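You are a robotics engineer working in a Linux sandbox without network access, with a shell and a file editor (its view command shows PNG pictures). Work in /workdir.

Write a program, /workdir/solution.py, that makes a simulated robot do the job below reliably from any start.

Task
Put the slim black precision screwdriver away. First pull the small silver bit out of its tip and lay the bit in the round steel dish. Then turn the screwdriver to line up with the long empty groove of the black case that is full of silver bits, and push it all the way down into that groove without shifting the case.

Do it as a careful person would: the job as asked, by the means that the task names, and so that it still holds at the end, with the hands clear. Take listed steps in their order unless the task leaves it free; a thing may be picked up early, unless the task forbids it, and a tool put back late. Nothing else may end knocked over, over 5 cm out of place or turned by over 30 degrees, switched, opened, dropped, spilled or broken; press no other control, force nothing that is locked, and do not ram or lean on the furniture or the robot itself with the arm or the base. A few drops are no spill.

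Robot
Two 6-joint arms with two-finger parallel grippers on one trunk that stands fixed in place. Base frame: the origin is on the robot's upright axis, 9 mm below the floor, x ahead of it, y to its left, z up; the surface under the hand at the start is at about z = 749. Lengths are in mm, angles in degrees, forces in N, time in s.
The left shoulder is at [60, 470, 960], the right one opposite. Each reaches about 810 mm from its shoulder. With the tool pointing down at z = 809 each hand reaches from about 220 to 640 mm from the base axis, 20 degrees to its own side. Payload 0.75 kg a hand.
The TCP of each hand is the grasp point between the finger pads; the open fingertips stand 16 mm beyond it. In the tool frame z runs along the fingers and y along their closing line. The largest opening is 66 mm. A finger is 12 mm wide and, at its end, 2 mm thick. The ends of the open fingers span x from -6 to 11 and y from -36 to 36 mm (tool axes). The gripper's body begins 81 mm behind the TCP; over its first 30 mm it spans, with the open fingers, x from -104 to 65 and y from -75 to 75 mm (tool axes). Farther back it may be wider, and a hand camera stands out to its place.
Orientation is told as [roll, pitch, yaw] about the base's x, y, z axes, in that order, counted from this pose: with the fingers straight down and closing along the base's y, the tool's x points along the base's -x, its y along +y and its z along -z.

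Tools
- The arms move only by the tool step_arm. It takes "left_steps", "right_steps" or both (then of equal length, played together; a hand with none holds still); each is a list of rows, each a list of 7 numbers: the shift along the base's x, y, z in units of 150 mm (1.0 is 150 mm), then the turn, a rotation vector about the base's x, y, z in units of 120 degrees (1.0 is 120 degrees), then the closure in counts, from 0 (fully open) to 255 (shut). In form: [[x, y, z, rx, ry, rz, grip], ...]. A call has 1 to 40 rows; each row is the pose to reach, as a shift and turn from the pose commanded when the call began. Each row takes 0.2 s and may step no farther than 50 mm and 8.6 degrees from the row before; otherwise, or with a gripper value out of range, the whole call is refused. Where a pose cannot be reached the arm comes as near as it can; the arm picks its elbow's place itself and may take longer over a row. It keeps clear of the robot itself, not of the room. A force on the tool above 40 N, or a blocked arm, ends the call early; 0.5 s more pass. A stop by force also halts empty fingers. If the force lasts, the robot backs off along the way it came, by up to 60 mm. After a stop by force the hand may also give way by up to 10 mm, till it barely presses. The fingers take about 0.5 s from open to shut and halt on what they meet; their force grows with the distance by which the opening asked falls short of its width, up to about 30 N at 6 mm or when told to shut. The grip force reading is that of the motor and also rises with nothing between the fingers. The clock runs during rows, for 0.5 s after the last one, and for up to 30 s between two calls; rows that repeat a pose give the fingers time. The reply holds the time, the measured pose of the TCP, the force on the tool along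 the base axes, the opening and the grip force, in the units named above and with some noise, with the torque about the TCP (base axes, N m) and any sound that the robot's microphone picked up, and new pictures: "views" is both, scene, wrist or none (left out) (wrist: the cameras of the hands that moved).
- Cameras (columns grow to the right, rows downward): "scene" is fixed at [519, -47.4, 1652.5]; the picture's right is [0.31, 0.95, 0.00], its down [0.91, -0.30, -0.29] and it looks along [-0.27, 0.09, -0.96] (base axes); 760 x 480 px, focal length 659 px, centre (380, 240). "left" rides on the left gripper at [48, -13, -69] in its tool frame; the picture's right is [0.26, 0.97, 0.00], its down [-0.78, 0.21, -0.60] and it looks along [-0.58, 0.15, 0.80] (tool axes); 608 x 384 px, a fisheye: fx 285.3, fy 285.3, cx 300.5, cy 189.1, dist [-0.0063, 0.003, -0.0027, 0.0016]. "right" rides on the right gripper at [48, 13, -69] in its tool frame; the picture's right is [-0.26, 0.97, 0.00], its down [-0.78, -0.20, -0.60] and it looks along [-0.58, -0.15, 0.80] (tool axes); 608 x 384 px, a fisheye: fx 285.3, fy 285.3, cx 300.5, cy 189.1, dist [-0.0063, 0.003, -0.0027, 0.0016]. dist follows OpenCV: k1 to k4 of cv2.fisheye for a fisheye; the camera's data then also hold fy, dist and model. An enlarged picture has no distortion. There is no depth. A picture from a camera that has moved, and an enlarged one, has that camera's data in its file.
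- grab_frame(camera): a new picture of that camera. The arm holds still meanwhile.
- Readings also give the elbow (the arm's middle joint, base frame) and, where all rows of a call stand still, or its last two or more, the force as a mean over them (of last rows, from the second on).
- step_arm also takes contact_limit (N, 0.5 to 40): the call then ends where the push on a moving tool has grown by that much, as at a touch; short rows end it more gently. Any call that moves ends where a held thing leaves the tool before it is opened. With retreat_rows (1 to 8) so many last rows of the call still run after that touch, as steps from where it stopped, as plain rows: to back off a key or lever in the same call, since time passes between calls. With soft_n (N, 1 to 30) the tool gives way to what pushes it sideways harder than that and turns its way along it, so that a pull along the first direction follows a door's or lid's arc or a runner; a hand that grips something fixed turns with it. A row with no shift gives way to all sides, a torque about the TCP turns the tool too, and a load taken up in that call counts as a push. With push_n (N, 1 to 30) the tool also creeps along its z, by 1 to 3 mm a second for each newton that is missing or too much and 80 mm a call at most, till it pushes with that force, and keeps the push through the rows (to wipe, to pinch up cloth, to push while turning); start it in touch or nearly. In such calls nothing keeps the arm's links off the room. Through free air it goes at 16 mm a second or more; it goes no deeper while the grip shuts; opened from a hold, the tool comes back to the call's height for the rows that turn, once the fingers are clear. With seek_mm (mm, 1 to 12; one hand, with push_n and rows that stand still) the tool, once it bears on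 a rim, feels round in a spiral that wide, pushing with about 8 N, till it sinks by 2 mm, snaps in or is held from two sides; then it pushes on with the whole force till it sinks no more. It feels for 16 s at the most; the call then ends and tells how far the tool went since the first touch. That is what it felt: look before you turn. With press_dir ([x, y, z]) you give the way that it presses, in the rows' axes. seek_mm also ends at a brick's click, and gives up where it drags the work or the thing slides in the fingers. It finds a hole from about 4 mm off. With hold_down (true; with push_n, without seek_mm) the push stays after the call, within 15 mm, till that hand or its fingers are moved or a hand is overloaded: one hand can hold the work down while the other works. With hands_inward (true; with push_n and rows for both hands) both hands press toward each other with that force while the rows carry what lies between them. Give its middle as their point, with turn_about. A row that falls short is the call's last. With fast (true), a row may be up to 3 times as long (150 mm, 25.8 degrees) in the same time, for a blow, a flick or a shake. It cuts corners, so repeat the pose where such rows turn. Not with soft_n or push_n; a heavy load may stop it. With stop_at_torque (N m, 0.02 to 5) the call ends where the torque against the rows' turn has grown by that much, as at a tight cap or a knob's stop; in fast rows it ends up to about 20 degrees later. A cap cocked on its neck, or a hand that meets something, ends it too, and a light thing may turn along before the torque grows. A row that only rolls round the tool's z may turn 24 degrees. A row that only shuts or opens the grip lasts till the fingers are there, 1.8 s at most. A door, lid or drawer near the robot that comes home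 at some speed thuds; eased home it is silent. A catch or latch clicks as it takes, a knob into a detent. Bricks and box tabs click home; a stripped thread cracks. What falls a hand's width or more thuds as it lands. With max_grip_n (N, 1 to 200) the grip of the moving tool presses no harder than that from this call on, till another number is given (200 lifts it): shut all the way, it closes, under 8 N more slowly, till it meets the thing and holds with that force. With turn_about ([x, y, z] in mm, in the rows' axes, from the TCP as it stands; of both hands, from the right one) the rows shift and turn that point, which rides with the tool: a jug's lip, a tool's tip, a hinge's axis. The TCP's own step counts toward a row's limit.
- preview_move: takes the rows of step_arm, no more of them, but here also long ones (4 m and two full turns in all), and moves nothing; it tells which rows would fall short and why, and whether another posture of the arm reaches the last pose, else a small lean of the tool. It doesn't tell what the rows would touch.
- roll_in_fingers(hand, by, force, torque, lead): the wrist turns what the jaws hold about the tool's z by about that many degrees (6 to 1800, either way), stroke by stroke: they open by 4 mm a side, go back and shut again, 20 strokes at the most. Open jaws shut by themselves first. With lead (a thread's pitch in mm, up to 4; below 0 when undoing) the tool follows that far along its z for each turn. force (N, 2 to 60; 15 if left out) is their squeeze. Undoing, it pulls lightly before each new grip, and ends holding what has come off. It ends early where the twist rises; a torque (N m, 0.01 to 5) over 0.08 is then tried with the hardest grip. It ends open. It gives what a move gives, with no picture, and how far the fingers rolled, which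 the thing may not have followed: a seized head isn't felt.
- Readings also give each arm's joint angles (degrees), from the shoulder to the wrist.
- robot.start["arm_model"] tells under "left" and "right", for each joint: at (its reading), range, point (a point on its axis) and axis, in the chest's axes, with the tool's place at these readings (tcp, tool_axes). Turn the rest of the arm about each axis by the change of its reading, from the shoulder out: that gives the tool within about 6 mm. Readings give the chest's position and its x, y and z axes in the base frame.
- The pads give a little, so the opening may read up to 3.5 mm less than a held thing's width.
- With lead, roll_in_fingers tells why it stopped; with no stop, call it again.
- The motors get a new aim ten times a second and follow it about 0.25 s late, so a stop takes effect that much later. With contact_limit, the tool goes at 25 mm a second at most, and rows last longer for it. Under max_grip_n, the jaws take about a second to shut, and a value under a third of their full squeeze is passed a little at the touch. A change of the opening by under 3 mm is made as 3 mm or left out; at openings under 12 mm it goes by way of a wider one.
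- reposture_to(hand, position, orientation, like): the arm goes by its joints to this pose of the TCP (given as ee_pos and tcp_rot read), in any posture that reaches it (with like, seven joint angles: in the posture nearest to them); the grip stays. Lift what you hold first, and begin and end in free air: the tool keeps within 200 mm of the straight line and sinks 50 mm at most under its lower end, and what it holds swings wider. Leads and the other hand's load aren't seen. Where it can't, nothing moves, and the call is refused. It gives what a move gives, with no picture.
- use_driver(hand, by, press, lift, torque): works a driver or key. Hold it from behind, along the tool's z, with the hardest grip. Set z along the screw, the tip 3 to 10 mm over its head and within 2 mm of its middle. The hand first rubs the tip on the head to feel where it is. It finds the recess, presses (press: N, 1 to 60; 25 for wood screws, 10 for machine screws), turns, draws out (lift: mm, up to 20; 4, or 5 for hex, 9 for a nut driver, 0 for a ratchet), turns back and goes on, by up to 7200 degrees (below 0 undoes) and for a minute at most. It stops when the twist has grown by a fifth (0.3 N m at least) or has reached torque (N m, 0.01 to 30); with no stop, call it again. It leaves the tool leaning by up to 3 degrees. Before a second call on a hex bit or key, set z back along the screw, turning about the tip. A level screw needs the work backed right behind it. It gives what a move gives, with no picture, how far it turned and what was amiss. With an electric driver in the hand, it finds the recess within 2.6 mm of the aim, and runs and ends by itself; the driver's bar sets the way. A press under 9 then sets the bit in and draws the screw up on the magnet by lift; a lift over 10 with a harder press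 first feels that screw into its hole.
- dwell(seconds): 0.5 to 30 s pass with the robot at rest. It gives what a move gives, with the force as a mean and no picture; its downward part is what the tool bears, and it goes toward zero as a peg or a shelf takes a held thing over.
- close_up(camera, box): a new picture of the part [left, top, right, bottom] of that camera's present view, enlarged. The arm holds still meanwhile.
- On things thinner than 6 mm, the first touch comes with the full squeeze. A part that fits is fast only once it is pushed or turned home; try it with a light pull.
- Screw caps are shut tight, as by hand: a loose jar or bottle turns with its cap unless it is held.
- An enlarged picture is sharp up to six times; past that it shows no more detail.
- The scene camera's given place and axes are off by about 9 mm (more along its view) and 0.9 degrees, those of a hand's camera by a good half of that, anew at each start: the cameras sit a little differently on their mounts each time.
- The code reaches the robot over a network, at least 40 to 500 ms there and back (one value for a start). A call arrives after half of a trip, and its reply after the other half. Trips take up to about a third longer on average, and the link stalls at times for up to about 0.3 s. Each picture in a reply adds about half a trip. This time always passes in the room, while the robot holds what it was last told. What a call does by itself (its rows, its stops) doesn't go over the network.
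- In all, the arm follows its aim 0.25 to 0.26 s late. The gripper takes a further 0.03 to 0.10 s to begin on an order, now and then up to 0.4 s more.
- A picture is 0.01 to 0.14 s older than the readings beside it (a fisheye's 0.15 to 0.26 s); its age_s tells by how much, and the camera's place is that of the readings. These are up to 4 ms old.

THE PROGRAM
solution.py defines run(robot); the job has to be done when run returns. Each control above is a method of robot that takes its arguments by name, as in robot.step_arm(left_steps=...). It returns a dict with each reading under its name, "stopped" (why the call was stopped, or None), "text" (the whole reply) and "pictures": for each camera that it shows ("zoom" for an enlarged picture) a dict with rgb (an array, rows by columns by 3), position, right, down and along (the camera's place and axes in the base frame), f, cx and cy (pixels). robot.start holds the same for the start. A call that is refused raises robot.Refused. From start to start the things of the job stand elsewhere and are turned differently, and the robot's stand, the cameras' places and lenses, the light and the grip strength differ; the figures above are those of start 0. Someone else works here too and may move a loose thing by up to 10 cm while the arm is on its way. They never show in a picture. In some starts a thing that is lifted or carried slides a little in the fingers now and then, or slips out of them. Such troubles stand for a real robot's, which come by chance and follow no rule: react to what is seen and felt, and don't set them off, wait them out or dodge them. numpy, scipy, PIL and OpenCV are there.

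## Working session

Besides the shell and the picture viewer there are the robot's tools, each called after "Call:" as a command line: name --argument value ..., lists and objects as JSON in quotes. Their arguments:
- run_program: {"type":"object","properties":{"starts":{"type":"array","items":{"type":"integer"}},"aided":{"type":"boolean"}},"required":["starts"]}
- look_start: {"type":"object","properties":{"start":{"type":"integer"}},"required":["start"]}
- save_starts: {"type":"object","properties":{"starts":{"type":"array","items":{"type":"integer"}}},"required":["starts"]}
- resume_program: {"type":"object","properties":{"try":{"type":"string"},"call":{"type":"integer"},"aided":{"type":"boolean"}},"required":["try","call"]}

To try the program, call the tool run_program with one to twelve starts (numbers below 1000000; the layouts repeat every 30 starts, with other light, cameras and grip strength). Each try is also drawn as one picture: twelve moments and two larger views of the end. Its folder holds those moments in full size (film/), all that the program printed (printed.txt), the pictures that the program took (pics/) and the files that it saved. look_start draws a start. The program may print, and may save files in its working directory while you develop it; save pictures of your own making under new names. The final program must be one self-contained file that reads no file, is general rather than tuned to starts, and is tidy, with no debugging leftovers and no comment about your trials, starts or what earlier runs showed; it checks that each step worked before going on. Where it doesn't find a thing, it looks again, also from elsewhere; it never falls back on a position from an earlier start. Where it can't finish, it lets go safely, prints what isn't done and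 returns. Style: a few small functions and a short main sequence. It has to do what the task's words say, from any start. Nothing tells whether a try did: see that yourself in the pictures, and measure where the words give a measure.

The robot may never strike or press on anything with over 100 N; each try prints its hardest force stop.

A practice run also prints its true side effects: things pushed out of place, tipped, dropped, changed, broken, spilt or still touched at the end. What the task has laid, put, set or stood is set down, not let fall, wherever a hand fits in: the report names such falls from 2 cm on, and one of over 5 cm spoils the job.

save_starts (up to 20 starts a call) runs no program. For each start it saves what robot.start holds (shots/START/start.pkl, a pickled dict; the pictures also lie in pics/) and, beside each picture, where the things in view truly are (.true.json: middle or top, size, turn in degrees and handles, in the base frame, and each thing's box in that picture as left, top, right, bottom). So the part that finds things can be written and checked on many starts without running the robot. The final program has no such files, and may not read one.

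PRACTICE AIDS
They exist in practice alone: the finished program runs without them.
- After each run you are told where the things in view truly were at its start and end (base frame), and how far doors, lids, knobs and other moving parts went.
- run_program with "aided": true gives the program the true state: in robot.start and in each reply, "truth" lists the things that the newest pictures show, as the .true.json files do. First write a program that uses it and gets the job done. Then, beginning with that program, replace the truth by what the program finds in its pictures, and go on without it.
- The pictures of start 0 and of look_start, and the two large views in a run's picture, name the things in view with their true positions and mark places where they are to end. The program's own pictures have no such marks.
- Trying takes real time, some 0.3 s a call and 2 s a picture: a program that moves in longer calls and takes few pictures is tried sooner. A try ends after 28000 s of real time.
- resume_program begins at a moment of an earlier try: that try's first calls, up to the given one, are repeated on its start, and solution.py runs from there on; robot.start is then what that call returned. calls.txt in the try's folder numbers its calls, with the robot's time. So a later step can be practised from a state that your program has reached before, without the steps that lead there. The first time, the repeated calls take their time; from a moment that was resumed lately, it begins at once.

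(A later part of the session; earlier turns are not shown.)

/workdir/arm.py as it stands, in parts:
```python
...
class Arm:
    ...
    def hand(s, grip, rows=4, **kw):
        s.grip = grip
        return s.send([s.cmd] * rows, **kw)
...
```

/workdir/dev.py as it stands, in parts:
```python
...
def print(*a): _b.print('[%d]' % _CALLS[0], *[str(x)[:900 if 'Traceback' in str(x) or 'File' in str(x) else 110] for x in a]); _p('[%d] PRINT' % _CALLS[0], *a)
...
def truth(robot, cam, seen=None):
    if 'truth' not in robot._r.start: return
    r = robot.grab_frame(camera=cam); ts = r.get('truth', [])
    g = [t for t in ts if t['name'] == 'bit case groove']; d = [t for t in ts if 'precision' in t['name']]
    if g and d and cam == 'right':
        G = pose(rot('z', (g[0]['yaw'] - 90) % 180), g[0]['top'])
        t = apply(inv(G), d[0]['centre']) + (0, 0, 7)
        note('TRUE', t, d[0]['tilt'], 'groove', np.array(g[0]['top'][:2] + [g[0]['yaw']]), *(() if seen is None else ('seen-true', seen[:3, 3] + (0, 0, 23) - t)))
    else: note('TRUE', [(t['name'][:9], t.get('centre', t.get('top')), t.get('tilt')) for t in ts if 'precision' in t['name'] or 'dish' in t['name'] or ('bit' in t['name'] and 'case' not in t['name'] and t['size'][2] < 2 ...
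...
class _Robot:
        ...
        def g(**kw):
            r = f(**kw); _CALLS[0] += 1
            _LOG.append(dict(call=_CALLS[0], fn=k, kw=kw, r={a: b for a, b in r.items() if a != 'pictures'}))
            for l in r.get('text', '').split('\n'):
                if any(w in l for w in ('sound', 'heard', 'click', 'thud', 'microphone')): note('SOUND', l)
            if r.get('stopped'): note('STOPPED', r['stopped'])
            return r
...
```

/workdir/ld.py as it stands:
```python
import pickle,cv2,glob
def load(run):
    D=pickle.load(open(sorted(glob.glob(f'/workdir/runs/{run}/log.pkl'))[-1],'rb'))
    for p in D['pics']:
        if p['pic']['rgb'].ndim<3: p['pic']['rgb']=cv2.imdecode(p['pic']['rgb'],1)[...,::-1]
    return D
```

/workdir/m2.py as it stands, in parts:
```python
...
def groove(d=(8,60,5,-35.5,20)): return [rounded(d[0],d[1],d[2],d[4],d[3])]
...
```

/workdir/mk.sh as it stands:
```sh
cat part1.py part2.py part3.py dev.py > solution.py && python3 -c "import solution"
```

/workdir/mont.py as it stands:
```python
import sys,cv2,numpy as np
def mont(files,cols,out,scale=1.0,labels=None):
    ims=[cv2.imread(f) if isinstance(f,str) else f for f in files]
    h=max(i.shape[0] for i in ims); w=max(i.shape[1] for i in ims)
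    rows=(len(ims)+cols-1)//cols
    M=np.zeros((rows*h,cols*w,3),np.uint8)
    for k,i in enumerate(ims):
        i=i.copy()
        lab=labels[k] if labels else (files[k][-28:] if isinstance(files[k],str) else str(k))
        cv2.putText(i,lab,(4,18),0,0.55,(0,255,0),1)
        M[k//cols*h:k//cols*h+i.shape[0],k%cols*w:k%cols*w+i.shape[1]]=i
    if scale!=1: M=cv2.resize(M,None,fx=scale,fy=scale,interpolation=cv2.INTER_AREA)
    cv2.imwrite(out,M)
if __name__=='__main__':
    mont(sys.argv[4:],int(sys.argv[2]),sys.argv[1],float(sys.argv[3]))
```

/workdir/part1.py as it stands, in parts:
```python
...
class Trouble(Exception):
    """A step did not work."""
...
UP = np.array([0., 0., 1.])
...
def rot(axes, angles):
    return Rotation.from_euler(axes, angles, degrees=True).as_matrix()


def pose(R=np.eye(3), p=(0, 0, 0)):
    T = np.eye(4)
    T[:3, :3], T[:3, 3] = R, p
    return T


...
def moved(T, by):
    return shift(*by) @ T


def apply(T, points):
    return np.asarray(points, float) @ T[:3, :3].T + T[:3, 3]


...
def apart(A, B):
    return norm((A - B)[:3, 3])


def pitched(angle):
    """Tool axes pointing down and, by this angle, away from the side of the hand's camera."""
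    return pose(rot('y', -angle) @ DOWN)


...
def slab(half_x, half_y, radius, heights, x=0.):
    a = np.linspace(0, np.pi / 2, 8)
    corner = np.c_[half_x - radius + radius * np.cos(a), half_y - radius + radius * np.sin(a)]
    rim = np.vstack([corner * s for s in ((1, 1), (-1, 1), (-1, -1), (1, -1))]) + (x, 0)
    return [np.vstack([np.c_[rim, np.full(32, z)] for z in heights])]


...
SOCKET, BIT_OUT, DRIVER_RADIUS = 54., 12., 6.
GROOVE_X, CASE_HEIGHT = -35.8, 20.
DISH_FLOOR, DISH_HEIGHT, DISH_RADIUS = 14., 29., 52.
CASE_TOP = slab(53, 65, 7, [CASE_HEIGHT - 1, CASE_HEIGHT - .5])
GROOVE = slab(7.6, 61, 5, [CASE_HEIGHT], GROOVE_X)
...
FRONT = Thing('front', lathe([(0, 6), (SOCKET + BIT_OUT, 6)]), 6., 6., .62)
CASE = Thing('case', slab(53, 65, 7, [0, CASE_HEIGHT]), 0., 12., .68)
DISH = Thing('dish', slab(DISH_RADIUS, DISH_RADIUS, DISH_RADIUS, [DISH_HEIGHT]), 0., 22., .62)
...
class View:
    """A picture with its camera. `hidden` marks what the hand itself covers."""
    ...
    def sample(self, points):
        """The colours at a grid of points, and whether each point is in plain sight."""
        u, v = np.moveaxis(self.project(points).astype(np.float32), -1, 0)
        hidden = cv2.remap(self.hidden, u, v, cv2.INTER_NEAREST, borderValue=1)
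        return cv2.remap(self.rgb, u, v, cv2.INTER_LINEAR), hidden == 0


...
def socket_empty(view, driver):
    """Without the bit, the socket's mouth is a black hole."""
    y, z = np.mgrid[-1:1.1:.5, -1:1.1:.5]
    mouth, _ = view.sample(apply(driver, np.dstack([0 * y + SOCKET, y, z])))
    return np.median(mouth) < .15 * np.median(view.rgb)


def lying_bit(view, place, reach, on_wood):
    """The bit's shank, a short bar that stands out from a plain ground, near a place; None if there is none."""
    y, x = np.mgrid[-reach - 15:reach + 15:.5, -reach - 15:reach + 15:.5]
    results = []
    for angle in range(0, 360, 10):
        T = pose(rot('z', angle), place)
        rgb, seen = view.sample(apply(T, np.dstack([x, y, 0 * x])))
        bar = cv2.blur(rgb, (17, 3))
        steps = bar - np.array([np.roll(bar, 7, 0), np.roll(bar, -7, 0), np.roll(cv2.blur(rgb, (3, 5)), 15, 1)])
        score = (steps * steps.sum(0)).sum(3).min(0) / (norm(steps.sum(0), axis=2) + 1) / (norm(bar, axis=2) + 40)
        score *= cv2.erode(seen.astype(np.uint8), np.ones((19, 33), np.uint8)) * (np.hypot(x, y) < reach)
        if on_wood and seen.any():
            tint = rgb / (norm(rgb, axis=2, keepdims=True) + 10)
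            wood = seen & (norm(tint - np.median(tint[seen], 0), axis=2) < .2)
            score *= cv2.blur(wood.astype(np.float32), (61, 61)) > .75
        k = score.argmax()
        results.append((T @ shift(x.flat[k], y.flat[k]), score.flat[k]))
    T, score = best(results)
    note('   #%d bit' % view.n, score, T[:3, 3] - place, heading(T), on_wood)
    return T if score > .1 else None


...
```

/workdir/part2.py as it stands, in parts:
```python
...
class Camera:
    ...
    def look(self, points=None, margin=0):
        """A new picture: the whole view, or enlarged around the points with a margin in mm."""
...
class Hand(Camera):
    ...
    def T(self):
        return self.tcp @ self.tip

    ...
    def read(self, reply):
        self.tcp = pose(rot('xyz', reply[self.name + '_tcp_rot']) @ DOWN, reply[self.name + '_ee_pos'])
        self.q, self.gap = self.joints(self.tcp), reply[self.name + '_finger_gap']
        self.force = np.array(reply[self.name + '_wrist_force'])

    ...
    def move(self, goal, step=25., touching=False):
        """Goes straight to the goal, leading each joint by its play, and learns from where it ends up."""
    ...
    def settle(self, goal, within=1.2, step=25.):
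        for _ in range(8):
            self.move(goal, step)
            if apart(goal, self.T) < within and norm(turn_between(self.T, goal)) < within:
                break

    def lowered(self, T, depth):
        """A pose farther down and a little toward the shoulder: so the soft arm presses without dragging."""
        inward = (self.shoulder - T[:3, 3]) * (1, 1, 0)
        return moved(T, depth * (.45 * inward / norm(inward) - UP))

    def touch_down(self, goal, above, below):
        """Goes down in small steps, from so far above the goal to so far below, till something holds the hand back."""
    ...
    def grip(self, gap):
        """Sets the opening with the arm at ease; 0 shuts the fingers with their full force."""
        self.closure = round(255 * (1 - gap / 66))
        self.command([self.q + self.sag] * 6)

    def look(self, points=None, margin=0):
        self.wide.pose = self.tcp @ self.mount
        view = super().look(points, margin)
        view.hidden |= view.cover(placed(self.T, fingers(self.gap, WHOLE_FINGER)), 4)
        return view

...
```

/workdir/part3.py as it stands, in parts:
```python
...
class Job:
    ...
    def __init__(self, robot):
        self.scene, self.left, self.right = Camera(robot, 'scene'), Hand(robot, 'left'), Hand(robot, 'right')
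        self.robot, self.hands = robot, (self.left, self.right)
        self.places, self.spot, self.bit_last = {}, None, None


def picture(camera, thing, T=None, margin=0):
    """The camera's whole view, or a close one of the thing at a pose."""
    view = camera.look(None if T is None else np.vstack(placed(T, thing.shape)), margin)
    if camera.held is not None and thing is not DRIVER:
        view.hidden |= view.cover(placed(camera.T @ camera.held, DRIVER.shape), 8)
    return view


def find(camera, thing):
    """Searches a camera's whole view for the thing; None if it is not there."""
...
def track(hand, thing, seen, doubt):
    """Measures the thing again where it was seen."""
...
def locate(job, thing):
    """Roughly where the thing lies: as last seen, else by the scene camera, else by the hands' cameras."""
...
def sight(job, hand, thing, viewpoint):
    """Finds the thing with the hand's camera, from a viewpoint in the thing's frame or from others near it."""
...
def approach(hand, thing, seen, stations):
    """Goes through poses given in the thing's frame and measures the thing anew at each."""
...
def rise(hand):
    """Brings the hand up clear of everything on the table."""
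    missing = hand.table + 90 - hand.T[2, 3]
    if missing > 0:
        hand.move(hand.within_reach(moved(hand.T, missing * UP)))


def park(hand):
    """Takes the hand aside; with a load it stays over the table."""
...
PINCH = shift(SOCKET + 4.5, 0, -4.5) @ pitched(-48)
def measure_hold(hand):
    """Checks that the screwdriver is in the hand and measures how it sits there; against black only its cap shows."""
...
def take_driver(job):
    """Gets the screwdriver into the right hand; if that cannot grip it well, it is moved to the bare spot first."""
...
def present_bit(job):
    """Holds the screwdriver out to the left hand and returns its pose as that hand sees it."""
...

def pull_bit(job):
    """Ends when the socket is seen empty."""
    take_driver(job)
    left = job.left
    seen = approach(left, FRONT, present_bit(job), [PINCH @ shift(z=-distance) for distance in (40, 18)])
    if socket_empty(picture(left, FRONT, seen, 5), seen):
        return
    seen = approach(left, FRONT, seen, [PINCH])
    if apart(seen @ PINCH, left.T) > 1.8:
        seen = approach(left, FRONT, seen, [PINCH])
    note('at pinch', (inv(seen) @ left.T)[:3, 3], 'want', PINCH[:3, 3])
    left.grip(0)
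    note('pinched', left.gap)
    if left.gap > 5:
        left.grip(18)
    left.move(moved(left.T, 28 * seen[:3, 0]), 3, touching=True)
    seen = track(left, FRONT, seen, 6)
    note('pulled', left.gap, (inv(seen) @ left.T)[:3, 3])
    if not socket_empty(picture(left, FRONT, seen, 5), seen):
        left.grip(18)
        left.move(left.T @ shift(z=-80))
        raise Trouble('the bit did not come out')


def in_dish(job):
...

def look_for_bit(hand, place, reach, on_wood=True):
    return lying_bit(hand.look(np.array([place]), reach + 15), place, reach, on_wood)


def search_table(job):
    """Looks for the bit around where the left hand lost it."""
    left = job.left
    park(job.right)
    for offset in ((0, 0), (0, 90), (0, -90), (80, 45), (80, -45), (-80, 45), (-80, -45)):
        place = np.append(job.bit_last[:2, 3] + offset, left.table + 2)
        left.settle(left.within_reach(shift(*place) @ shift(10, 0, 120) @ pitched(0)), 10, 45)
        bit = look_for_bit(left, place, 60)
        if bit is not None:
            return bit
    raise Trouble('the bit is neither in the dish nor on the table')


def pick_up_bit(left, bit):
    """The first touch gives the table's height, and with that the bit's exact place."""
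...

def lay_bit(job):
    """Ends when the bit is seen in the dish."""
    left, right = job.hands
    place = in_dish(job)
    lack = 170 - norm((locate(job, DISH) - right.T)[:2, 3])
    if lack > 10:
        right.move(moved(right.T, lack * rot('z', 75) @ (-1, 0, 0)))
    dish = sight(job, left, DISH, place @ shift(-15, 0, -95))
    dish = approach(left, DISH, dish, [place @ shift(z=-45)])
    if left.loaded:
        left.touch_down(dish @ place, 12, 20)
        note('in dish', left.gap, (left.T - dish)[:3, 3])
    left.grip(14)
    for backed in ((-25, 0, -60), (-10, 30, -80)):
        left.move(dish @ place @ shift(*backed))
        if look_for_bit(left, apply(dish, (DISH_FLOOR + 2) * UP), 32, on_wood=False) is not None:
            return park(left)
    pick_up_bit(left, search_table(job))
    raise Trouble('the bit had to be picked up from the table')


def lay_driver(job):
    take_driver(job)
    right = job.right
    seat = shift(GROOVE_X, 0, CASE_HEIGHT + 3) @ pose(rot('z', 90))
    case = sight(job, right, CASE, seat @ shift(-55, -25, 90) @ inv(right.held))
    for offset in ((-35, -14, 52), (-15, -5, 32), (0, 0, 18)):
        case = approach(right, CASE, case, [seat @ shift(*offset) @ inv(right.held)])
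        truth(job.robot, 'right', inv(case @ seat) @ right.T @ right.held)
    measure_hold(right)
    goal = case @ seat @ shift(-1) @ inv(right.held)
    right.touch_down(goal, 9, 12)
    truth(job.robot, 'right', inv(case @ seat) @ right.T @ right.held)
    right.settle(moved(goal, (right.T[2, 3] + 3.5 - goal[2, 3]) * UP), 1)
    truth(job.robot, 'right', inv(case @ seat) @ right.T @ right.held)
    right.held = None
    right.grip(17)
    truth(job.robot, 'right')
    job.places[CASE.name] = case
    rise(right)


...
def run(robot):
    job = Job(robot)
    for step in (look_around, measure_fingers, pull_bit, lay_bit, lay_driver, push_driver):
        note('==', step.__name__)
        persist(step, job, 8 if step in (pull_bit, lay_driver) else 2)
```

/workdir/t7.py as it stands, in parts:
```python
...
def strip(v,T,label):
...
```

```bash
cd /workdir && tail -12 runs/025_start8/solution.py | cut -c1-100; for s in 8 10 20 27; do echo "#### $s"; sed -n '/== lay_bit/,$p' runs/025_start$s/notes.txt | grep -v 'down\|case d\|dish d\|in hand' | cut -c1-150; done
```

```text
        for p in _PICS: p['pic']['rgb'] = cv2.imencode('.jpg', np.ascontiguousarray(p['pic']['rgb'][
        open('notes.txt', 'w').write(_NOTES.getvalue())
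        _pickle.dump(dict(log=_LOG, pics=_PICS), open('log.pkl', 'wb'))

_lay_bit = lay_bit
def lay_bit(job, once=[]):
    if LAY_ON_TABLE and not once:
        once.append(1); left = job.left
        P = pose(rot('z', 60), (job.spot[0] + 30, job.spot[1] + 20, left.table)) @ pitched(-30)
        park(job.right); left.move(moved(P, 50 * UP)); left.touch_down(P, 21, 30); left.move(moved(l
    _lay_bit(job)
LAY_ON_TABLE = True
#### 8
[76] == lay_bit
[100]    #31 bit 0.25148672 [9.9 1.3 0. ] -10.0 False
[102] == lay_driver
[109] TRUE [-34.1 -17.   70. ] 91 groove [ 345. -143.  158.] seen-true [-2.6  2.7  3.7]
[112] TRUE [-14.5  -6.9  51. ] 91 groove [ 345. -143.  158.] seen-true [-1.7  2.1  3. ]
[116] TRUE [ 0.7 -1.9 38. ] 91 groove [ 345. -143.  158.] seen-true [-1.5  1.6  3.1]
[117] held q 0.9 0.38 11.5 [-7.2 -0.8 -5.3] [-7.7  0.2 -6.1] [-0.   1.2 -0.1]
[122] TRUE [ 3.4 -3.  26. ] 91 groove [ 346. -142.  158.] seen-true [0.4 0.6 3.1]
[126] TRUE [-1.9 -0.7 29. ] 91 groove [ 346. -142.  158.] seen-true [-0.1  1.2  3.3]
[128] TRUE [-1.5 -1.7 14. ] 91 groove [ 346. -142.  158.]
[129] == push_driver
[146] felt [-35.4   0.6  22.4] [ 8.7  8.5 17.1]
[147] TRUE [-1.5 -1.7 14. ] 91 groove [ 346. -142.  158.]
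[148] pushed [-35.2   0.8  22.7] [ 7.8  7.8 26.5]
[149] TRUE [-1.5 -1.7 14. ] 91 groove [ 346. -142.  158.]
#### 10
[66] == lay_bit
[96]    #28 bit 0.23622176 [10.   1.5  0. ] 0.0 False
[98] == lay_driver
[107] TRUE [-34.6 -19.7  67. ] 90 groove [ 381. -158.  162.] seen-true [-3.6  1.9  4.1]
[111] TRUE [-14.   -5.6  50. ] 91 groove [ 381. -158.  162.] seen-true [-3.3  1.1  3.4]
[121] TRUE [ 2.5 -1.3 36. ] 91 groove [ 381. -158.  162.] seen-true [-2.9  1.8  4.9]
[122] held q 1.0 0.48 11.4 [-6.9 -0.3 -6.4] [-1.6 -3.  -7. ] [-5.9 -4.5  0.3]
[127] TRUE [ 4.1 -6.  25. ] 90 groove [ 381. -158.  162.] seen-true [-2.1  3.1  3.6]
[129] TRUE [ 2.2 -3.5 28. ] 91 groove [ 381. -159.  162.] seen-true [-2.7  2.1  4.3]
[131] TRUE [ 2.2 -0.3 13. ] 91 groove [ 381. -159.  162.]
[132] == push_driver
[145] felt [-35.8   1.   21.1] [ 0.3 -0.9  8.4]
[146] TRUE [ 2.2 -0.3 13. ] 91 groove [ 381. -159.  162.]
[147] pushed [-35.3   1.6  21.4] [ 4.9  5.4 24.5]
[148] TRUE [ 2.5 -1.3 13. ] 91 groove [ 381. -159.  162.]
#### 20
[70] == lay_bit
[97]    #28 bit 0.2972004 [5.5 9.5 0. ] 60.0 False
[99] == lay_driver
[109] TRUE [-33.2 -11.   71. ] 89 groove [ 387. -171.  160.] seen-true [-3.7  0.7  4. ]
[113] TRUE [-12.6  -3.5  51. ] 89 groove [ 387. -171.  160.] seen-true [-2.6  0.   3.8]
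[119] TRUE [ 2.8  1.  37. ] 89 groove [ 387. -171.  160.] seen-true [-3.3  0.4  3.7]
[120] held q 0.95 0.62 11.4 [-7.7  0.1 -5.5] [-10.1   0.2  -3.2] [3.4 1.  0.5]
[126] TRUE [ 3.5 -0.9 25. ] 89 groove [ 387. -171.  160.] seen-true [-1.8  0.3  4.4]
[131] TRUE [-0.3  0.9 29. ] 90 groove [ 387. -170.  160.] seen-true [-1.1  0.6  3.9]
[133] TRUE [-1.5 -1.6 13. ] 91 groove [ 387. -170.  160.]
[134] == push_driver
[150] felt [-35.    0.3  20.8] [ 8.6  8.4 17.3]
[151] TRUE [-1.5 -1.6 13. ] 91 groove [ 387. -170.  160.]
[152] pushed [-34.9   0.7  21.4] [ 6.3  5.4 25.5]
[153] TRUE [-1.2 -2.6 13. ] 90 groove [ 387. -170.  160.]
#### 27
[109] == lay_bit
[138]    #37 bit 0.33773455 [6. 2. 0.] 0.0 False
[140] == lay_driver
[153] TRUE [-28.2 -13.4  72. ] 89 groove [ 437. -124.  162.] seen-true [-2.5  0.5  4.6]
[161] TRUE [-12.1  -5.   50. ] 90 groove [ 437. -124.  162.] seen-true [-1.6  0.6  5.3]
[165] TRUE [ 3.5 -1.  37. ] 90 groove [ 437. -124.  162.] seen-true [-2.   0.8  4.5]
[166] held q 0.75 0.39 11.3 [-5.6 -0.6 -5.4] [-3.5 -1.6 -5.4] [ 0.8 -3.5  1.7]
[171] TRUE [ 4.7 -1.6 24. ] 89 groove [ 437. -124.  162.] seen-true [-3.7  0.1  4.7]
[173] TRUE [ 3.5 -1.  27. ] 90 groove [ 436. -125.  162.] seen-true [-4.4  1.7  4.6]
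[175] TRUE [ 3.5 -1.  13. ] 91 groove [ 436. -125.  162.]
[176] == push_driver
[193] felt [-35.1   1.8  21.3] [-1.6 -1.4 11.8]
[194] TRUE [ 3.5 -1.  13. ] 91 groove [ 436. -125.  162.]
[195] pushed [-34.6   1.9  21.9] [ 6.7  6.8 20.1]
[196] TRUE [ 3.5 -1.  13. ] 91 groove [ 436. -125.  162.]
```

```bash
cd /workdir && cat > t21.py <<'E'
import sys
exec(open('part1.py').read())
from ld import load
from mont import mont
np.set_printoptions(precision=1,suppress=True,linewidth=170)
def note(*a): print(*a)
if len(sys.argv)>1: exec(open(sys.argv[1]).read())
ims=[];g=[]
for r in ('024_start4','024_start5','024_start8','025_start8','025_start10','025_start20','025_start27'):
    D=load(r); e=[e for e in D['log'] if e.get('thing')=='dish'][-1]; v=View(D['pics'][e['n']+1]['pic']); v.n=e['n']+1
    p=apply(e['T'],(0,0,16)); lying_bit(v,p,22,False)
    y,x=np.mgrid[-35:35:.3,-35:35:.3]; rgb=v.sample(np.dstack([x,y,0*x])+p)[0]; ims.append(rgb[...,::-1].astype(np.uint8))
    L=np.log(rgb.mean(2)+30); d=abs(cv2.GaussianBlur(L,(0,0),.8)-cv2.GaussianBlur(L,(0,0),1.6)); g.append(np.dstack([np.clip(d*8000,0,255).astype(np.uint8)]*3))
mont(ims+g,7,'v/a.png',1,['']*14)
E
python3 t21.py
```

```text
   #36 bit 0.6642365 [12.9 15.   0. ] 70.0 False
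   #27 bit 0.6675083 [16.4 14.6  0. ] 29.999999999999996 False
   #27 bit 0.4822053 [0. 0. 0.] -109.99999999999999 False
   #31 bit 0.25266403 [9.9 1.3 0. ] -10.000000000000002 False
   #28 bit 0.23617825 [10.   1.5  0. ] 0.0 False
   #28 bit 0.29798287 [5.5 9.5 0. ] 59.99999999999999 False
   #37 bit 0.33757347 [6. 2. 0.] 0.0 False
```

View /workdir/v/a.png

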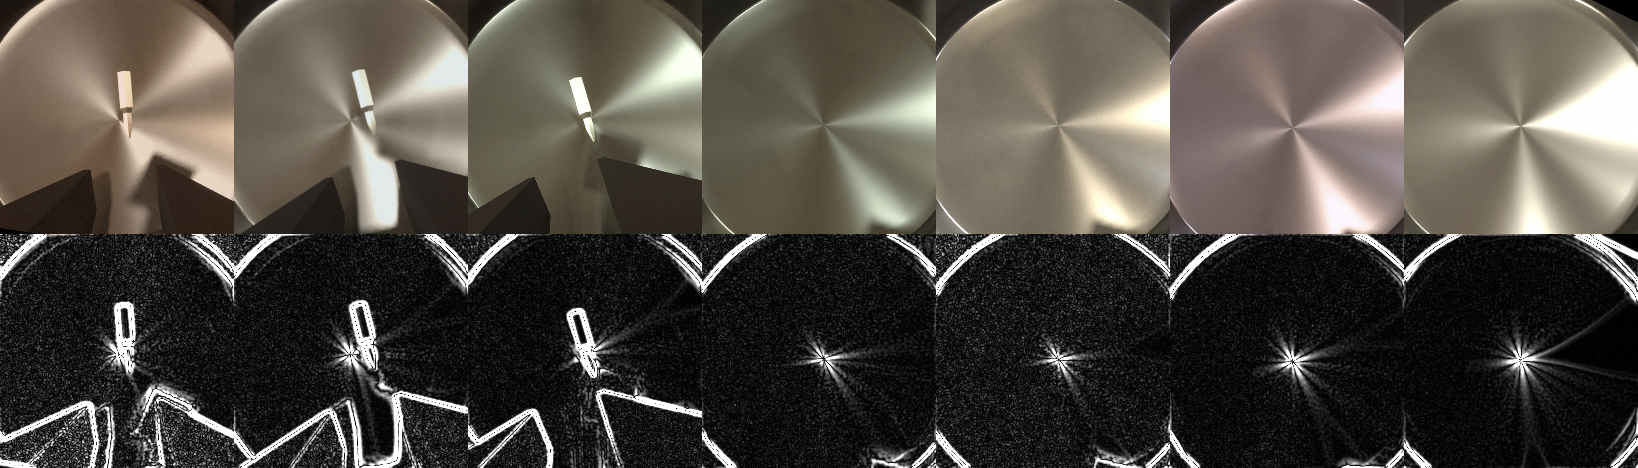

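```bash
cd /workdir && cat > ed.py <<'E'
class F:
    def __init__(s,n): s.n=n; s.s=open(n).read()
    def __enter__(s): return s
    def __exit__(s,*a):
        if a[0] is None: open(s.n,'w').write(s.s)
    def sub(s,name,new):
        a=s.s.index('\ndef '+name+'(')+1; b=s.s.find('\n\n\n',a)
        s.s=s.s[:a]+new.strip('\n')+(s.s[b:] if b>0 else '\n') if new else s.s[:a]+s.s[b+3:]
    def rep(s,a,b):
        assert a in s.s,a
        s.s=s.s.replace(a,b)
E
python3 - <<'E'
from ed import F
with F('part1.py') as f:
    f.sub('lying_bit','''
def lying_bit(view, place, reach, on_wood):
    """The bit near a place, seen as a small, long patch of sharp edges on a plain ground; None if there is none."""
    y, x = np.mgrid[-reach - 15:reach + 15:1 / 3, -reach - 15:reach + 15:1 / 3]
    rgb, seen = view.sample(np.dstack([x, y, 0 * x]) + place)
    fine, coarse = (cv2.GaussianBlur(np.log(rgb + 40), (0, 0), width) for width in (1, 2))
    sharpness = norm(fine - coarse, axis=2)
    sharp = (sharpness > max(.02, 5 * np.median(sharpness))) | ~seen
    sharp = cv2.morphologyEx(sharp.astype(np.uint8), cv2.MORPH_CLOSE, np.ones((5, 5), np.uint8))
    tint = coarse - coarse.mean(2, keepdims=True)
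    plain = (sharp == 0) & ((norm(tint - np.median(tint, (0, 1)), axis=2) < .45) | (not on_wood))
    for blob in cv2.findContours(sharp, cv2.RETR_LIST, cv2.CHAIN_APPROX_SIMPLE)[0]:
        blob = blob.astype(np.float32) / 3 - reach - 15
        (u, v), (a, b), angle = cv2.minAreaRect(blob)
        if 14 < max(a, b) < 28 and 4 < min(a, b) < 12 and cv2.contourArea(blob) > .45 * a * b and np.hypot(u, v) < reach:
            around = seen & (abs(np.hypot(x - u, y - v) - 19) < 5)
            note('   #%d bit' % view.n, np.array([u, v, a, b, angle]), cv2.contourArea(blob) / a / b, plain[around].mean(), float(np.median(sharpness)) * 100)
            if plain[around].mean() > (.8 if on_wood else .4):
                return pose(rot('z', angle + 90 * (b > a)), place + (u, v, 0))
''')
E
sed -i 's/lying_bit(v,p,22,False)/print(r,lying_bit(v,p,30,False) is not None)/' t21.py; python3 t21.py; sh mk.sh; grep -n '' runs/025_start10/calls.txt | sed -n '95,97p'
```

```text
   #36 bit [ 1.1 -3.4 23.1  9.6 87.4] 0.6345672692008358 0.913618169971144 0.6613935809582472
024_start4 True
024_start5 False
024_start8 False
025_start8 False
025_start10 False
025_start20 False
025_start27 False
95:95 140.7 s step_arm
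96:96 141.0 s close_up
97:97 142.8 s step_arm
```

```bash
cd /workdir && python3 - <<'E'
from ed import F
with F('part1.py') as f:
    f.rep("CASE_TOP = slab(53, 65, 7, [CASE_HEIGHT - 1, CASE_HEIGHT - .5])","CASE_TOP = slab(53, 65, 7, [CASE_HEIGHT - 2.5, CASE_HEIGHT - 2])")
with F('part3.py') as f:
    f.rep("self.places, self.spot, self.bit_last = {}, None, None","self.places, self.spot, self.bit_last, self.pinch = {}, None, None, PINCH")
    f.sub('pull_bit','''
def pull_bit(job):
    """Done when the socket is seen empty."""
    take_driver(job)
    left, pinch = job.left, job.pinch
    seen = approach(left, FRONT, present_bit(job), [pinch @ shift(z=-distance) for distance in (40, 18, 0)])
    job.bit_last = left.T
    if apart(seen @ pinch, left.T) > 1.5:
        seen = approach(left, FRONT, seen, [pinch])
    note('at pinch', (inv(seen) @ left.T)[:3, 3], 'want', pinch[:3, 3])
    left.grip(0)
    note('pinched', left.gap)
    on_socket = left.gap > 5
    if on_socket:
        left.grip(18)
    left.move(moved(left.T, 28 * seen[:3, 0]), 3, touching=True)
    seen = track(left, FRONT, seen, 6)
    note('pulled', left.gap, (inv(seen) @ left.T)[:3, 3])
    if not socket_empty(picture(left, FRONT, seen, 12), seen):
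        job.pinch = shift(2 if on_socket else -1) @ pinch
        left.grip(18)
        left.move(left.T @ shift(z=-80))
        raise Trouble('the bit did not come out')
''')
    f.sub('in_dish','''
def over_dish(job):
    """Brings the left hand over the dish; returns the pose of its fingertips on the dish's floor."""
    left, right = job.hands
    dish = locate(job, DISH)
    too_near = 170 - norm((dish - right.T)[:2, 3])
    if too_near > 10:
        right.move(moved(right.T, too_near * rot('z', 75) @ (-1, 0, 0)))
    x, y, _ = dish[:3, 3] - left.shoulder
    floor = pose(rot('z', np.degrees(np.arctan2(y, x)) + 120), DISH_FLOOR * UP) @ pitched(-30)
    dish = sight(job, left, DISH, floor @ shift(-15, 0, -95))
    return approach(left, DISH, dish, [floor @ shift(z=-45)]) @ floor
''')
    f.sub('look_for_bit','''
def look_for_bit(hand, place, reach, on_wood=True):
    return lying_bit(hand.look(np.array([place]), reach + 15), place, reach, on_wood)


def bit_in_dish(left, floor):
    for backed in ((-25, 0, -60), (-20, 30, -80)):
        left.move(floor @ shift(*backed))
        if look_for_bit(left, floor[:3, 3] + 2 * UP, 30, on_wood=False) is not None:
            return True
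    return False
''')
    f.rep('''            return bit
    raise Trouble('the bit is neither in the dish nor on the table')''','''            return bit''')
    f.sub('lay_bit','''
def lay_bit(job):
    """Done when the bit is seen in the dish, or has left the fingers inside it and lies nowhere around."""
    left = job.left
    if not left.loaded:
        left.grip(18)
        floor = over_dish(job)
        if bit_in_dish(left, floor):
            return
        bit = search_table(job)
        if bit is None and apart(job.bit_last, floor) < 40:
            return
        if bit is None:
            raise Trouble('the bit is neither in the dish nor on the table')
        pick_up_bit(left, bit)
    floor = over_dish(job)
    left.touch_down(floor, 12, 20)
    note('in dish', left.gap, (left.T - floor)[:3, 3])
    job.bit_last = left.T
    left.grip(14)
    if not bit_in_dish(left, floor):
        raise Trouble('the bit is not seen in the dish')
''')
    f.sub('lay_driver','''
def lay_driver(job):
    """The fingers do not fit into the groove, so they let go with the screwdriver at its mouth."""
    take_driver(job)
    park(job.left)
    right = job.right
    mouth = shift(GROOVE_X, 0, CASE_HEIGHT + DRIVER_RADIUS) @ pose(rot('z', 90)) @ shift(-2.5, 1, 5)
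    case = sight(job, right, CASE, mouth @ shift(-52, -25, 82) @ inv(right.held))
    for offset in ((-32, -14, 45), (-12, -5, 25), (0, 0, 9)):
        case = approach(right, CASE, case, [mouth @ shift(*offset) @ inv(right.held)])
    truth(job.robot, 'right', inv(case @ mouth) @ right.T @ right.held)
    job.places[CASE.name] = case
    measure_hold(right)
    right.settle(case @ mouth @ inv(right.held), 1, 4)
    truth(job.robot, 'right', inv(case @ mouth) @ right.T @ right.held)
    right.held = None
    right.grip(17)
    truth(job.robot, 'right')
    rise(right)
''')
    f.sub('push_driver','''
def sweep_ends(right, top):
    """Nudges an end that rests on the rim into the groove."""
    right.grip(0)
    for end in (-1, 1):
        for along, height in ((85, 25), (85, 3.5), (56, 3.5), (56, 25)):
            right.settle(top @ shift(0, end * along, -height), 1 + height / 10, 5)


def push_driver(job):
    """Presses on the screwdriver with both fingertips; their height tells whether it is all the way down."""
    right = job.right
    right.grip(50)
    push = shift(GROOVE_X, 0, CASE_HEIGHT) @ pitched(0)
    case = sight(job, right, CASE, shift(20, 0, 100) @ push)
    case = approach(right, CASE, case, [shift(z=height) @ push for height in (45, 22)])
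    right.touch_down(case @ push, 12, 15)
    height = apply(inv(case), right.T[:3, 3])[2] - CASE_HEIGHT
    note('felt', (inv(case) @ right.T)[:3, 3], right.force)
    truth(job.robot, 'right')
    if height < -5:
        raise Trouble('the groove is empty')
    if height > 4:
        right.move(case @ shift(z=25) @ push)
        sweep_ends(right, case @ push)
        raise Trouble('the screwdriver stands out of the groove')
    touched = right.T
    for depth in (13, -4):
        right.move(right.lowered(touched, depth), 4, touching=True)
        note('pushed', (inv(case) @ right.T)[:3, 3], right.force)
    truth(job.robot, 'right')
    park(right)
''')
with F('dev.py') as f:
    f.rep("seen[:3, 3] + (0, 0, 23) - t","seen[:3, 3] + (0, 0, 28.5) - t")
    f.s+='''
_shift = shift
def shift(x=0., y=0., z=0.):
    return _shift(x + MISS, y, z + 2) if (x, y, z) == (-2.5, 1, 5) and MISS else _shift(x, y, z)
MISS = 10
'''
with F('part3.py') as f: f.rep("8 if step in (pull_bit, lay_driver) else 2","8 if step in (pull_bit, lay_driver) else 3")
E
sh mk.sh
```

```text
(no output)
```

Call:
run_program --starts '[25,11,13]' --aided true

```text
start 25: the program ran to its end; ended at 321 s after 258 calls; force stops 0; side effects: none; picture: runs/026_start25/film.png
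truly, at the start (base frame, mm): precision screwdriver middle [504.0, -41.0, 754.0], turned 0.0 degrees; steel parts dish middle [372.0, 215.0, 763.0], turned -76.0 degrees; bit case groove top [397.0, -177.0, 755.0], turned 159.0 degrees; nut socket bit middle [412.0, -238.0, 769.0], turned 160.0 degrees; nut socket bit middle [426.0, -243.0, 769.0], turned 160.0 degrees; nut socket bit middle [399.0, -233.0, 769.0], turned 160.0 degrees; nut socket bit middle [439.0, -248.0, 769.0], turned 160.0 degrees; nut socket bit middle [453.0, -253.0, 769.0], turned 160.0 degrees; thick hex bit middle [416.0, -228.0, 769.0], turned 160.0 degrees; thick hex bit middle [430.0, -233.0, 769.0], turned 160.0 degrees; thick hex bit middle [402.0, -223.0, 769.0], turned 160.0 degrees; thick hex bit middle [443.0, -238.0, 769.0], turned 160.0 degrees; thick hex bit middle [457.0, -243.0, 769.0], turned 160.0 degrees; thin hex bit middle [420.0, -218.0, 769.0], turned 160.0 degrees; thin hex bit middle [433.0, -223.0, 769.0], turned 160.0 degrees; thin hex bit middle [406.0, -213.0, 769.0], turned 160.0 degrees
truly, at the end (base frame, mm): precision screwdriver middle [400.0, -172.0, 761.0], turned 69.0 degrees; steel parts dish middle [370.0, 215.0, 763.0], turned -76.0 degrees; bit case groove top [398.0, -177.0, 755.0], turned 159.0 degrees; nut socket bit middle [399.0, -232.0, 769.0], turned 159.0 degrees; nut socket bit middle [413.0, -238.0, 769.0], turned 159.0 degrees; nut socket bit middle [426.0, -243.0, 769.0], turned 159.0 degrees; nut socket bit middle [440.0, -248.0, 769.0], turned 159.0 degrees; nut socket bit middle [453.0, -253.0, 769.0], turned 159.0 degrees; thick hex bit middle [417.0, -227.0, 769.0], turned 159.0 degrees; thick hex bit middle [430.0, -232.0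, 769.0], turned 159.0 degrees; cross-head bit middle [370.0, 215.0, 764.0], turned -5.0 degrees; thick hex bit middle [444.0, -238.0, 769.0], turned 159.0 degrees; thin hex bit middle [407.0, -212.0, 769.0], turned 159.0 degrees; thin hex bit middle [420.0, -217.0, 769.0], turned 159.0 degrees; thick hex bit middle [457.0, -243.0, 769.0], turned 159.0 degrees; thin hex bit middle [434.0, -222.0, 769.0], turned 159.0 degrees
[136] lay_bit: the bit is not seen in the dish
[226] push_driver: the screwdriver stands out of the groove

start 11: the program ran to its end; ended at 429 s after 289 calls; force stops 0; side effects: none; picture: runs/026_start11/film.png
truly, at the start (base frame, mm): precision screwdriver middle [442.0, 27.0, 751.0], turned 2.0 degrees; steel parts dish middle [381.0, 211.0, 759.0], turned 103.0 degrees; bit case groove top [341.0, -113.0, 752.0], turned 162.0 degrees; nut socket bit middle [400.0, -187.0, 766.0], turned 162.0 degrees; nut socket bit middle [386.0, -182.0, 766.0], turned 162.0 degrees; thick hex bit middle [403.0, -176.0, 766.0], turned 162.0 degrees; nut socket bit middle [372.0, -178.0, 766.0], turned 162.0 degrees; thick hex bit middle [389.0, -172.0, 766.0], turned 162.0 degrees; thin hex bit middle [407.0, -166.0, 766.0], turned 162.0 degrees; nut socket bit middle [359.0, -173.0, 766.0], turned 162.0 degrees; thick hex bit middle [376.0, -167.0, 766.0], turned 162.0 degrees; thin hex bit middle [393.0, -161.0, 766.0], turned 162.0 degrees; flat-tip bit middle [410.0, -156.0, 766.0], turned 162.0 degrees; thin hex bit middle [379.0, -157.0, 766.0], turned 162.0 degrees; nut socket bit middle [345.0, -169.0, 766.0], turned 162.0 degrees; thick hex bit middle [362.0, -163.0, 766.0], turned 162.0 degrees
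truly, at the end (base frame, mm): precision screwdriver middle [341.0, -106.0, 758.0], turned 72.0 degrees; steel parts dish middle [380.0, 211.0, 759.0], turned 103.0 degrees; bit case groove top [341.0, -112.0, 752.0], turned 162.0 degrees; nut socket bit middle [359.0, -173.0, 766.0], turned 162.0 degrees; nut socket bit middle [345.0, -168.0, 766.0], turned 162.0 degrees; nut socket bit middle [372.0, -177.0, 766.0], turned 162.0 degrees; brass tip cleaner middle [562.0, 642.0, 758.0], turned -3.0 degrees; nut socket bit middle [386.0, -182.0, 766.0], turned 162.0 degrees; nut socket bit middle [400.0, -186.0, 766.0], turned 162.0 degrees; cross-head bit middle [383.0, 209.0, 760.0], turned -13.0 degrees; pliers middle [578.0, -574.0, 753.0], turned 97.0 degrees; thick hex bit middle [362.0, -162.0, 766.0], turned 162.0 degrees; thick hex bit middle [348.0, -158.0, 766.0], turned 162.0 degrees; thick hex bit middle [376.0, -167.0, 766.0], turned 162.0 degrees; thick hex bit middle [390.0, -171.0, 766.0], turned 162.0 degrees; thick hex bit middle [403.0, -176.0, 766.0], turned 162.0 degrees
truly, parts that move: checker test button slides from 0 (shut) to 2 (open) mm: -0 at the start, -0 to -0 on the way, -0 at the end; charger start button slides from 0 (shut) to 2 (open) mm: -0 at the start, -0 to -0 on the way, -0 at the end; kitchen scale tare button slides from 0 (shut) to 2 (open) mm: -0 at the start, -0 to -0 on the way, -0 at the end; silver clamp screw turns from 0 (shut) to 771 (open) degrees: 0 at the start, 0 to 0 on the way, 0 at the end; dial turns from 0 (shut) to 355 (open) degrees: 0 at the start, 0 to 0 on the way, 0 at the end
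[161] lay_bit: the bit is not seen in the dish
[259] push_driver: the screwdriver stands out of the groove

start 13: the program ran to its end; ended at 672 s after 480 calls; force stops 0; side effects: driver was not pressed home; picture: runs/026_start13/film.png
truly, at the start (base frame, mm): precision screwdriver middle [505.0, -9.0, 755.0], turned 0.0 degrees; steel parts dish middle [477.0, 118.0, 764.0], turned 153.0 degrees; bit case groove top [397.0, -145.0, 756.0], turned 159.0 degrees; nut socket bit middle [399.0, -201.0, 770.0], turned 160.0 degrees; nut socket bit middle [412.0, -206.0, 770.0], turned 159.0 degrees; thick hex bit middle [403.0, -191.0, 770.0], turned 159.0 degrees; nut socket bit middle [426.0, -211.0, 770.0], turned 159.0 degrees; thin hex bit middle [407.0, -181.0, 770.0], turned 159.0 degrees; thick hex bit middle [416.0, -196.0, 770.0], turned 159.0 degrees; thin hex bit middle [420.0, -186.0, 770.0], turned 159.0 degrees; flat-tip bit middle [410.0, -171.0, 770.0], turned 159.0 degrees; thick hex bit middle [430.0, -201.0, 770.0], turned 159.0 degrees; nut socket bit middle [440.0, -217.0, 770.0], turned 159.0 degrees; pointed bit middle [414.0, -160.0, 770.0], turned 159.0 degrees; nut socket bit middle [418.0, -150.0, 770.0], turned 160.0 degrees; flat-tip bit middle [424.0, -176.0, 770.0], turned 159.0 degrees
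truly, at the end (base frame, mm): precision screwdriver middle [367.0, -117.0, 755.0], turned 140.0 degrees; steel parts dish middle [477.0, 118.0, 764.0], turned 153.0 degrees; bit case groove top [397.0, -145.0, 756.0], turned 159.0 degrees; nut socket bit middle [399.0, -201.0, 770.0], turned 160.0 degrees; thick hex bit middle [403.0, -191.0, 770.0], turned 159.0 degrees; thin hex bit middle [407.0, -181.0, 770.0], turned 159.0 degrees; nut socket bit middle [418.0, -150.0, 770.0], turned 160.0 degrees; flat-tip bit middle [410.0, -171.0, 770.0], turned 159.0 degrees; pointed bit middle [414.0, -160.0, 770.0], turned 159.0 degrees; thick hex bit middle [422.0, -140.0, 770.0], turned 159.0 degrees; thin hex bit middle [426.0, -130.0, 770.0], turned 159.0 degrees; nut socket bit middle [412.0, -206.0, 770.0], turned 159.0 degrees; thick hex bit middle [416.0, -196.0, 770.0], turned 159.0 degrees; thin hex bit middle [420.0, -186.0, 770.0], turned 159.0 degrees; nut socket bit middle [432.0, -155.0, 770.0], turned 160.0 degrees; flat-tip bit middle [424.0, -176.0, 770.0], turned 159.0 degrees
truly, parts that move: checker test button slides from 0 (shut) to 2 (open) mm: -0 at the start, -0 to -0 on the way, -0 at the end; charger start button slides from 0 (shut) to 2 (open) mm: -0 at the start, -0 to -0 on the way, -0 at the end; kitchen scale tare button slides from 0 (shut) to 2 (open) mm: -0 at the start, -0 to -0 on the way, -0 at the end
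[41] pull_bit: the left arm was stopped: stopped in row 4 (left hand): the held thing left the tool; the commanded 
[104] pull_bit: the right arm was stopped: stopped in row 12 (right hand): the held thing left the tool; the command
[155] lay_bit: the right arm was stopped: stopped in row 8 (right hand): the held thing left the tool; the commanded
[175] lay_bit: the bit is not seen in the dish
[227] lay_driver: the right hand does not see the screwdriver
[264] lay_driver: the right hand does not see the screwdriver
[300] lay_driver: the right hand does not see the screwdriver
[336] lay_driver: the right hand does not see the screwdriver
[372] lay_driver: the right hand does not see the screwdriver
[408] lay_driver: the right hand does not see the screwdriver
[444] lay_driver: the right hand does not see the screwdriver
[480] lay_driver: the right hand does not see the screwdriver
[480] Traceback (most recent call last):
  File "solution.py", line 1030, in run
    try: _run(_Robot(robot))
         ~~~~^^^^^^^^^^^^^^^
  File "solution.py", line 976, in run
    persist(step, job, 8 if step in (pull_bit, lay_driver) else 3)
    ~~~~~~~^^^^^^^^^^^^^^^^^^^^^^^^^^^^^^^^^^^^^^^^^^^^^^^^^^^^^^^
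  File "solution.py", line 964, in persist
    return step(job)
  File "solution.py", line 898, in lay_driver
    take_driver(job)
    ~~~~~~~~~~~^^^^^
  File "solution.py", line 746, in take_driver
    pick_up(job, hand, hold)
    ~~~~~~~^^^^^^^^^^^^^^^^^
  File "solution.py", line 712, in pick_up
    seen = sight(job, hand, DRIVER, shift(-75, 0, 115) @ pitched(8))
  File "solution.py", line 659, in sight
    raise Trouble(f'the {hand.name} hand does not see the {thing.name}')
<run_path>.Trouble: the right hand does not see the screwdriver
```

```bash
cd /workdir && for s in 25 11; do echo "#### $s"; sed -n '/== lay_bit/,$p' runs/026_start$s/notes.txt | grep -v 'down\|case d\|dish d\|in hand' | cut -c1-170; done; echo; sed -n '/== lay_driver/,/\[227/p' runs/026_start13/notes.txt | cut -c1-130; grep -n 'dish d' runs/026_start{25,11,13}/notes.txt | cut -c10-48 | tr '\n' ' '
```

```text
#### 25
[59] == lay_bit
[92]    #29 bit [-13.7 -27.7  22.9   7.6  59.7] 0.79 1.0 0.45
[95]    #30 bit [ 0.4  1.  23.4  7.9 60.3] 0.71 0.99 0.53
[105] TRUE [('precision', [356.0, -330.0, 865.0], 89), ('steel par', [372.0, 215.0, 763.0], 0), ('cross-hea', [369.0, 25.0, 750.0], 90)]
[109]    #31 bit [-1.2 -1.  24.   8.3 60.6] 0.63 0.99 0.6
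[116] TRUE [('precision', [356.0, -330.0, 865.0], 89), ('steel par', [372.0, 215.0, 763.0], 0), ('cross-hea', [369.0, 25.0, 750.0], 90)]
[131] in dish 3.2 [ 0.6 -0.6  3.8]
[136] PRINT lay_bit: the bit is not seen in the dish
[166]    #48 bit [-50.9 -23.2   6.1  27.7  14.7] 0.63 0.68 0.51
[166] == lay_driver
[183] TRUE [ 8.9 -0.9 36. ] 92 groove [ 397. -177.  159.] seen-true [-10.    0.5   0.2]
[184] held q 1.0 0.33 11.4 [-7.4 -0.2 -6.1] [-9.3  0.6 -6.3] [-3.2  5.  -0.4]
[187] TRUE [ 7.6 -0.3 28. ] 92 groove [ 397. -177.  159.] seen-true [-7.9  0.9  0.4]
[189] TRUE [ 6.7 -0.7 19. ] 85 groove [ 397. -177.  159.]
[190] == push_driver
[209] felt [-32.9   3.6  25.6] [ 6.7  4.7 13.1]
[210] TRUE [ 6.7 -0.7 18. ] 85 groove [ 397. -177.  159.]
[226] PRINT push_driver: the screwdriver stands out of the groove
[252] felt [-35.3  -0.   20.4] [ 6.7  5.2 15.9]
[253] TRUE [ 6.3  0.3 13. ] 91 groove [ 398. -177.  159.]
[254] pushed [-35.2   0.6  20.7] [ 3.4  3.7 23.8]
[255] pushed [-35.3  -0.1  24. ] [-10.   -9.5   2.3]
[256] TRUE [ 5.4 -0.1 13. ] 91 groove [ 398. -177.  159.]
#### 11
[85] == lay_bit
[114]    #34 bit [-31.4 -39.   23.4   8.5  60.9] 0.78 0.96 0.35
[119]    #35 bit [ 3.6 15.6 24.   7.8 58.3] 0.74 0.97 0.4
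[129] TRUE [('precision', [353.0, -313.0, 861.0], 87), ('steel par', [381.0, 211.0, 759.0], 0), ('cross-hea', [345.0, 75.0, 747.0], 90)]
[132]    #36 bit [ 1.7 -2.4 26.2 10.5 42.9] 0.48 0.96 0.5
[139] TRUE [('precision', [352.0, -313.0, 861.0], 87), ('steel par', [381.0, 211.0, 759.0], 0), ('cross-hea', [345.0, 75.0, 747.0], 90)]
[156] in dish 3.3 [ 1.8 -1.9 -0.1]
[161] PRINT lay_bit: the bit is not seen in the dish
[181]    #47 bit [-36.3  -2.    7.   14.9  77.8] 0.58 0.78 0.47
[185]    #49 bit [-44.9  29.4   6.   23.4  65. ] 0.46 0.63 0.35
[193] == lay_driver
[213] TRUE [10.4  0.2 40. ] 91 groove [ 341. -113.  162.] seen-true [-9.6  0.6 -2. ]
[214] held q 0.95 0.38 11.7 [-8.2 -0.1 -6. ] [-5.3  1.  -7.9] [ 3.1 -0.6  0.4]
[218] TRUE [ 9.5 -0.1 31. ] 91 groove [ 341. -113.  162.] seen-true [-8.7  0.5 -2.2]
[220] TRUE [ 9.2  0.9 18. ] 85 groove [ 341. -113.  162.]
[221] == push_driver
[236] felt [-34.3   3.5  25.6] [ 5.9  6.1 14.7]
[237] TRUE [10.1  1.2 18. ] 85 groove [ 341. -113.  162.]
[259] PRINT push_driver: the screwdriver stands out of the groove
[283] felt [-35.5  -1.   20.4] [ 8.3  9.  16.5]
[284] TRUE [ 5.7  1.9 13. ] 91 groove [ 341. -113.  162.]
[285] pushed [-35.3  -1.2  20.7] [ 6.5  8.7 22.6]
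[286] pushed [-34.9   0.4  24. ] [-10.7 -12.4   2.2]
[287] TRUE [ 5.7  1.9 13. ] 91 groove [ 341. -112.  162.]

[209] == lay_driver
[227] PRINT lay_driver: the right hand does not see the screwdriver
start25/notes.txt:12:   #8 dish d12 q1. start25/notes.txt:13:   #8 dish d12 q1. start25/notes.txt:14:   #8 dish d12 q1. start25/notes.txt:70:   #25 dish d12 q1 start25/notes.txt:71:   #25 dish d12 q1 start25/notes.txt:72:   #25 dish d12 q1 start25/notes.txt:73:   #26 dish d10 q1 start25/notes.txt:74:   #26 dish d10 q1 start25/notes.txt:75:   #26 dish d10 q1 start25/notes.txt:93:   #33 dish d12 q1 start25/notes.txt:94:   #33 dish d12 q1 start25/notes.txt:95:   #33 dish d12 q1 start25/notes.txt:96:   #34 dish d10 q1 start25/notes.txt:97:   #34 dish d10 q1 start25/notes.txt:98:   #34 dish d10 q1 start25/notes.txt:106:   #38 dish d12 q start25/notes.txt:107:   #38 dish d12 q start25/notes.txt:108:   #38 dish d12 q start25/notes.txt:109:   #39 dish d8 q1 start25/notes.txt:110:   #39 dish d8 q1 start25/notes.txt:111:   #39 dish d8 q1 start11/notes.txt:11:   #8 dish d12 q1. start11/notes.txt:12:   #8 dish d12 q1. start11/notes.txt:13:   #8 dish d12 q1. start11/notes.txt:92:   #30 dish d12 q1 start11/notes.txt:93:   #30 dish d12 q1 start11/notes.txt:94:   #31 dish d9 q1. start11/notes.txt:95:   #31 dish d9 q1. start11/notes.txt:96:   #31 dish d9 q1. start11/notes.txt:114:   #38 dish d12 q start11/notes.txt:115:   #38 dish d12 q start11/notes.txt:116:   #38 dish d12 q start11/notes.txt:117:   #39 dish d8 q1 start11/notes.txt:118:   #39 dish d8 q1 start11/notes.txt:119:   #39 dish d8 q1 start11/notes.txt:128:   #43 dish d12 q start11/notes.txt:129:   #43 dish d12 q start11/notes.txt:130:   #43 dish d12 q start11/notes.txt:131:   #44 dish d8 q1 start11/notes.txt:132:   #44 dish d8 q1 start11/notes.txt:133: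   #44 dish d8 q1 start13/notes.txt:11:   #8 dish d12 q1. start13/notes.txt:12:   #8 dish d12 q1. start13/notes.txt:13:   #8 dish d12 q1. start13/notes.txt:117:   #39 dish d12 q start13/notes.txt:118:   #39 dish d12 q start13/notes.txt:119:   #39 dish d12 q start13/notes.txt:120:   #40 dish d11 q start13/notes.txt:121:   #40 dish d11 q start13/notes.txt:122:   #40 dish d11 q start13/notes.txt:129:   #44 dish d12 q start13/notes.txt:130:   #44 dish d12 q start13/notes.txt:131:   #44 dish d12 q start13/notes.txt:132:   #45 dish d9 q1 start13/notes.txt:133:   #45 dish d9 q1 start13/notes.txt:134:   #45 dish d9 q1 
```

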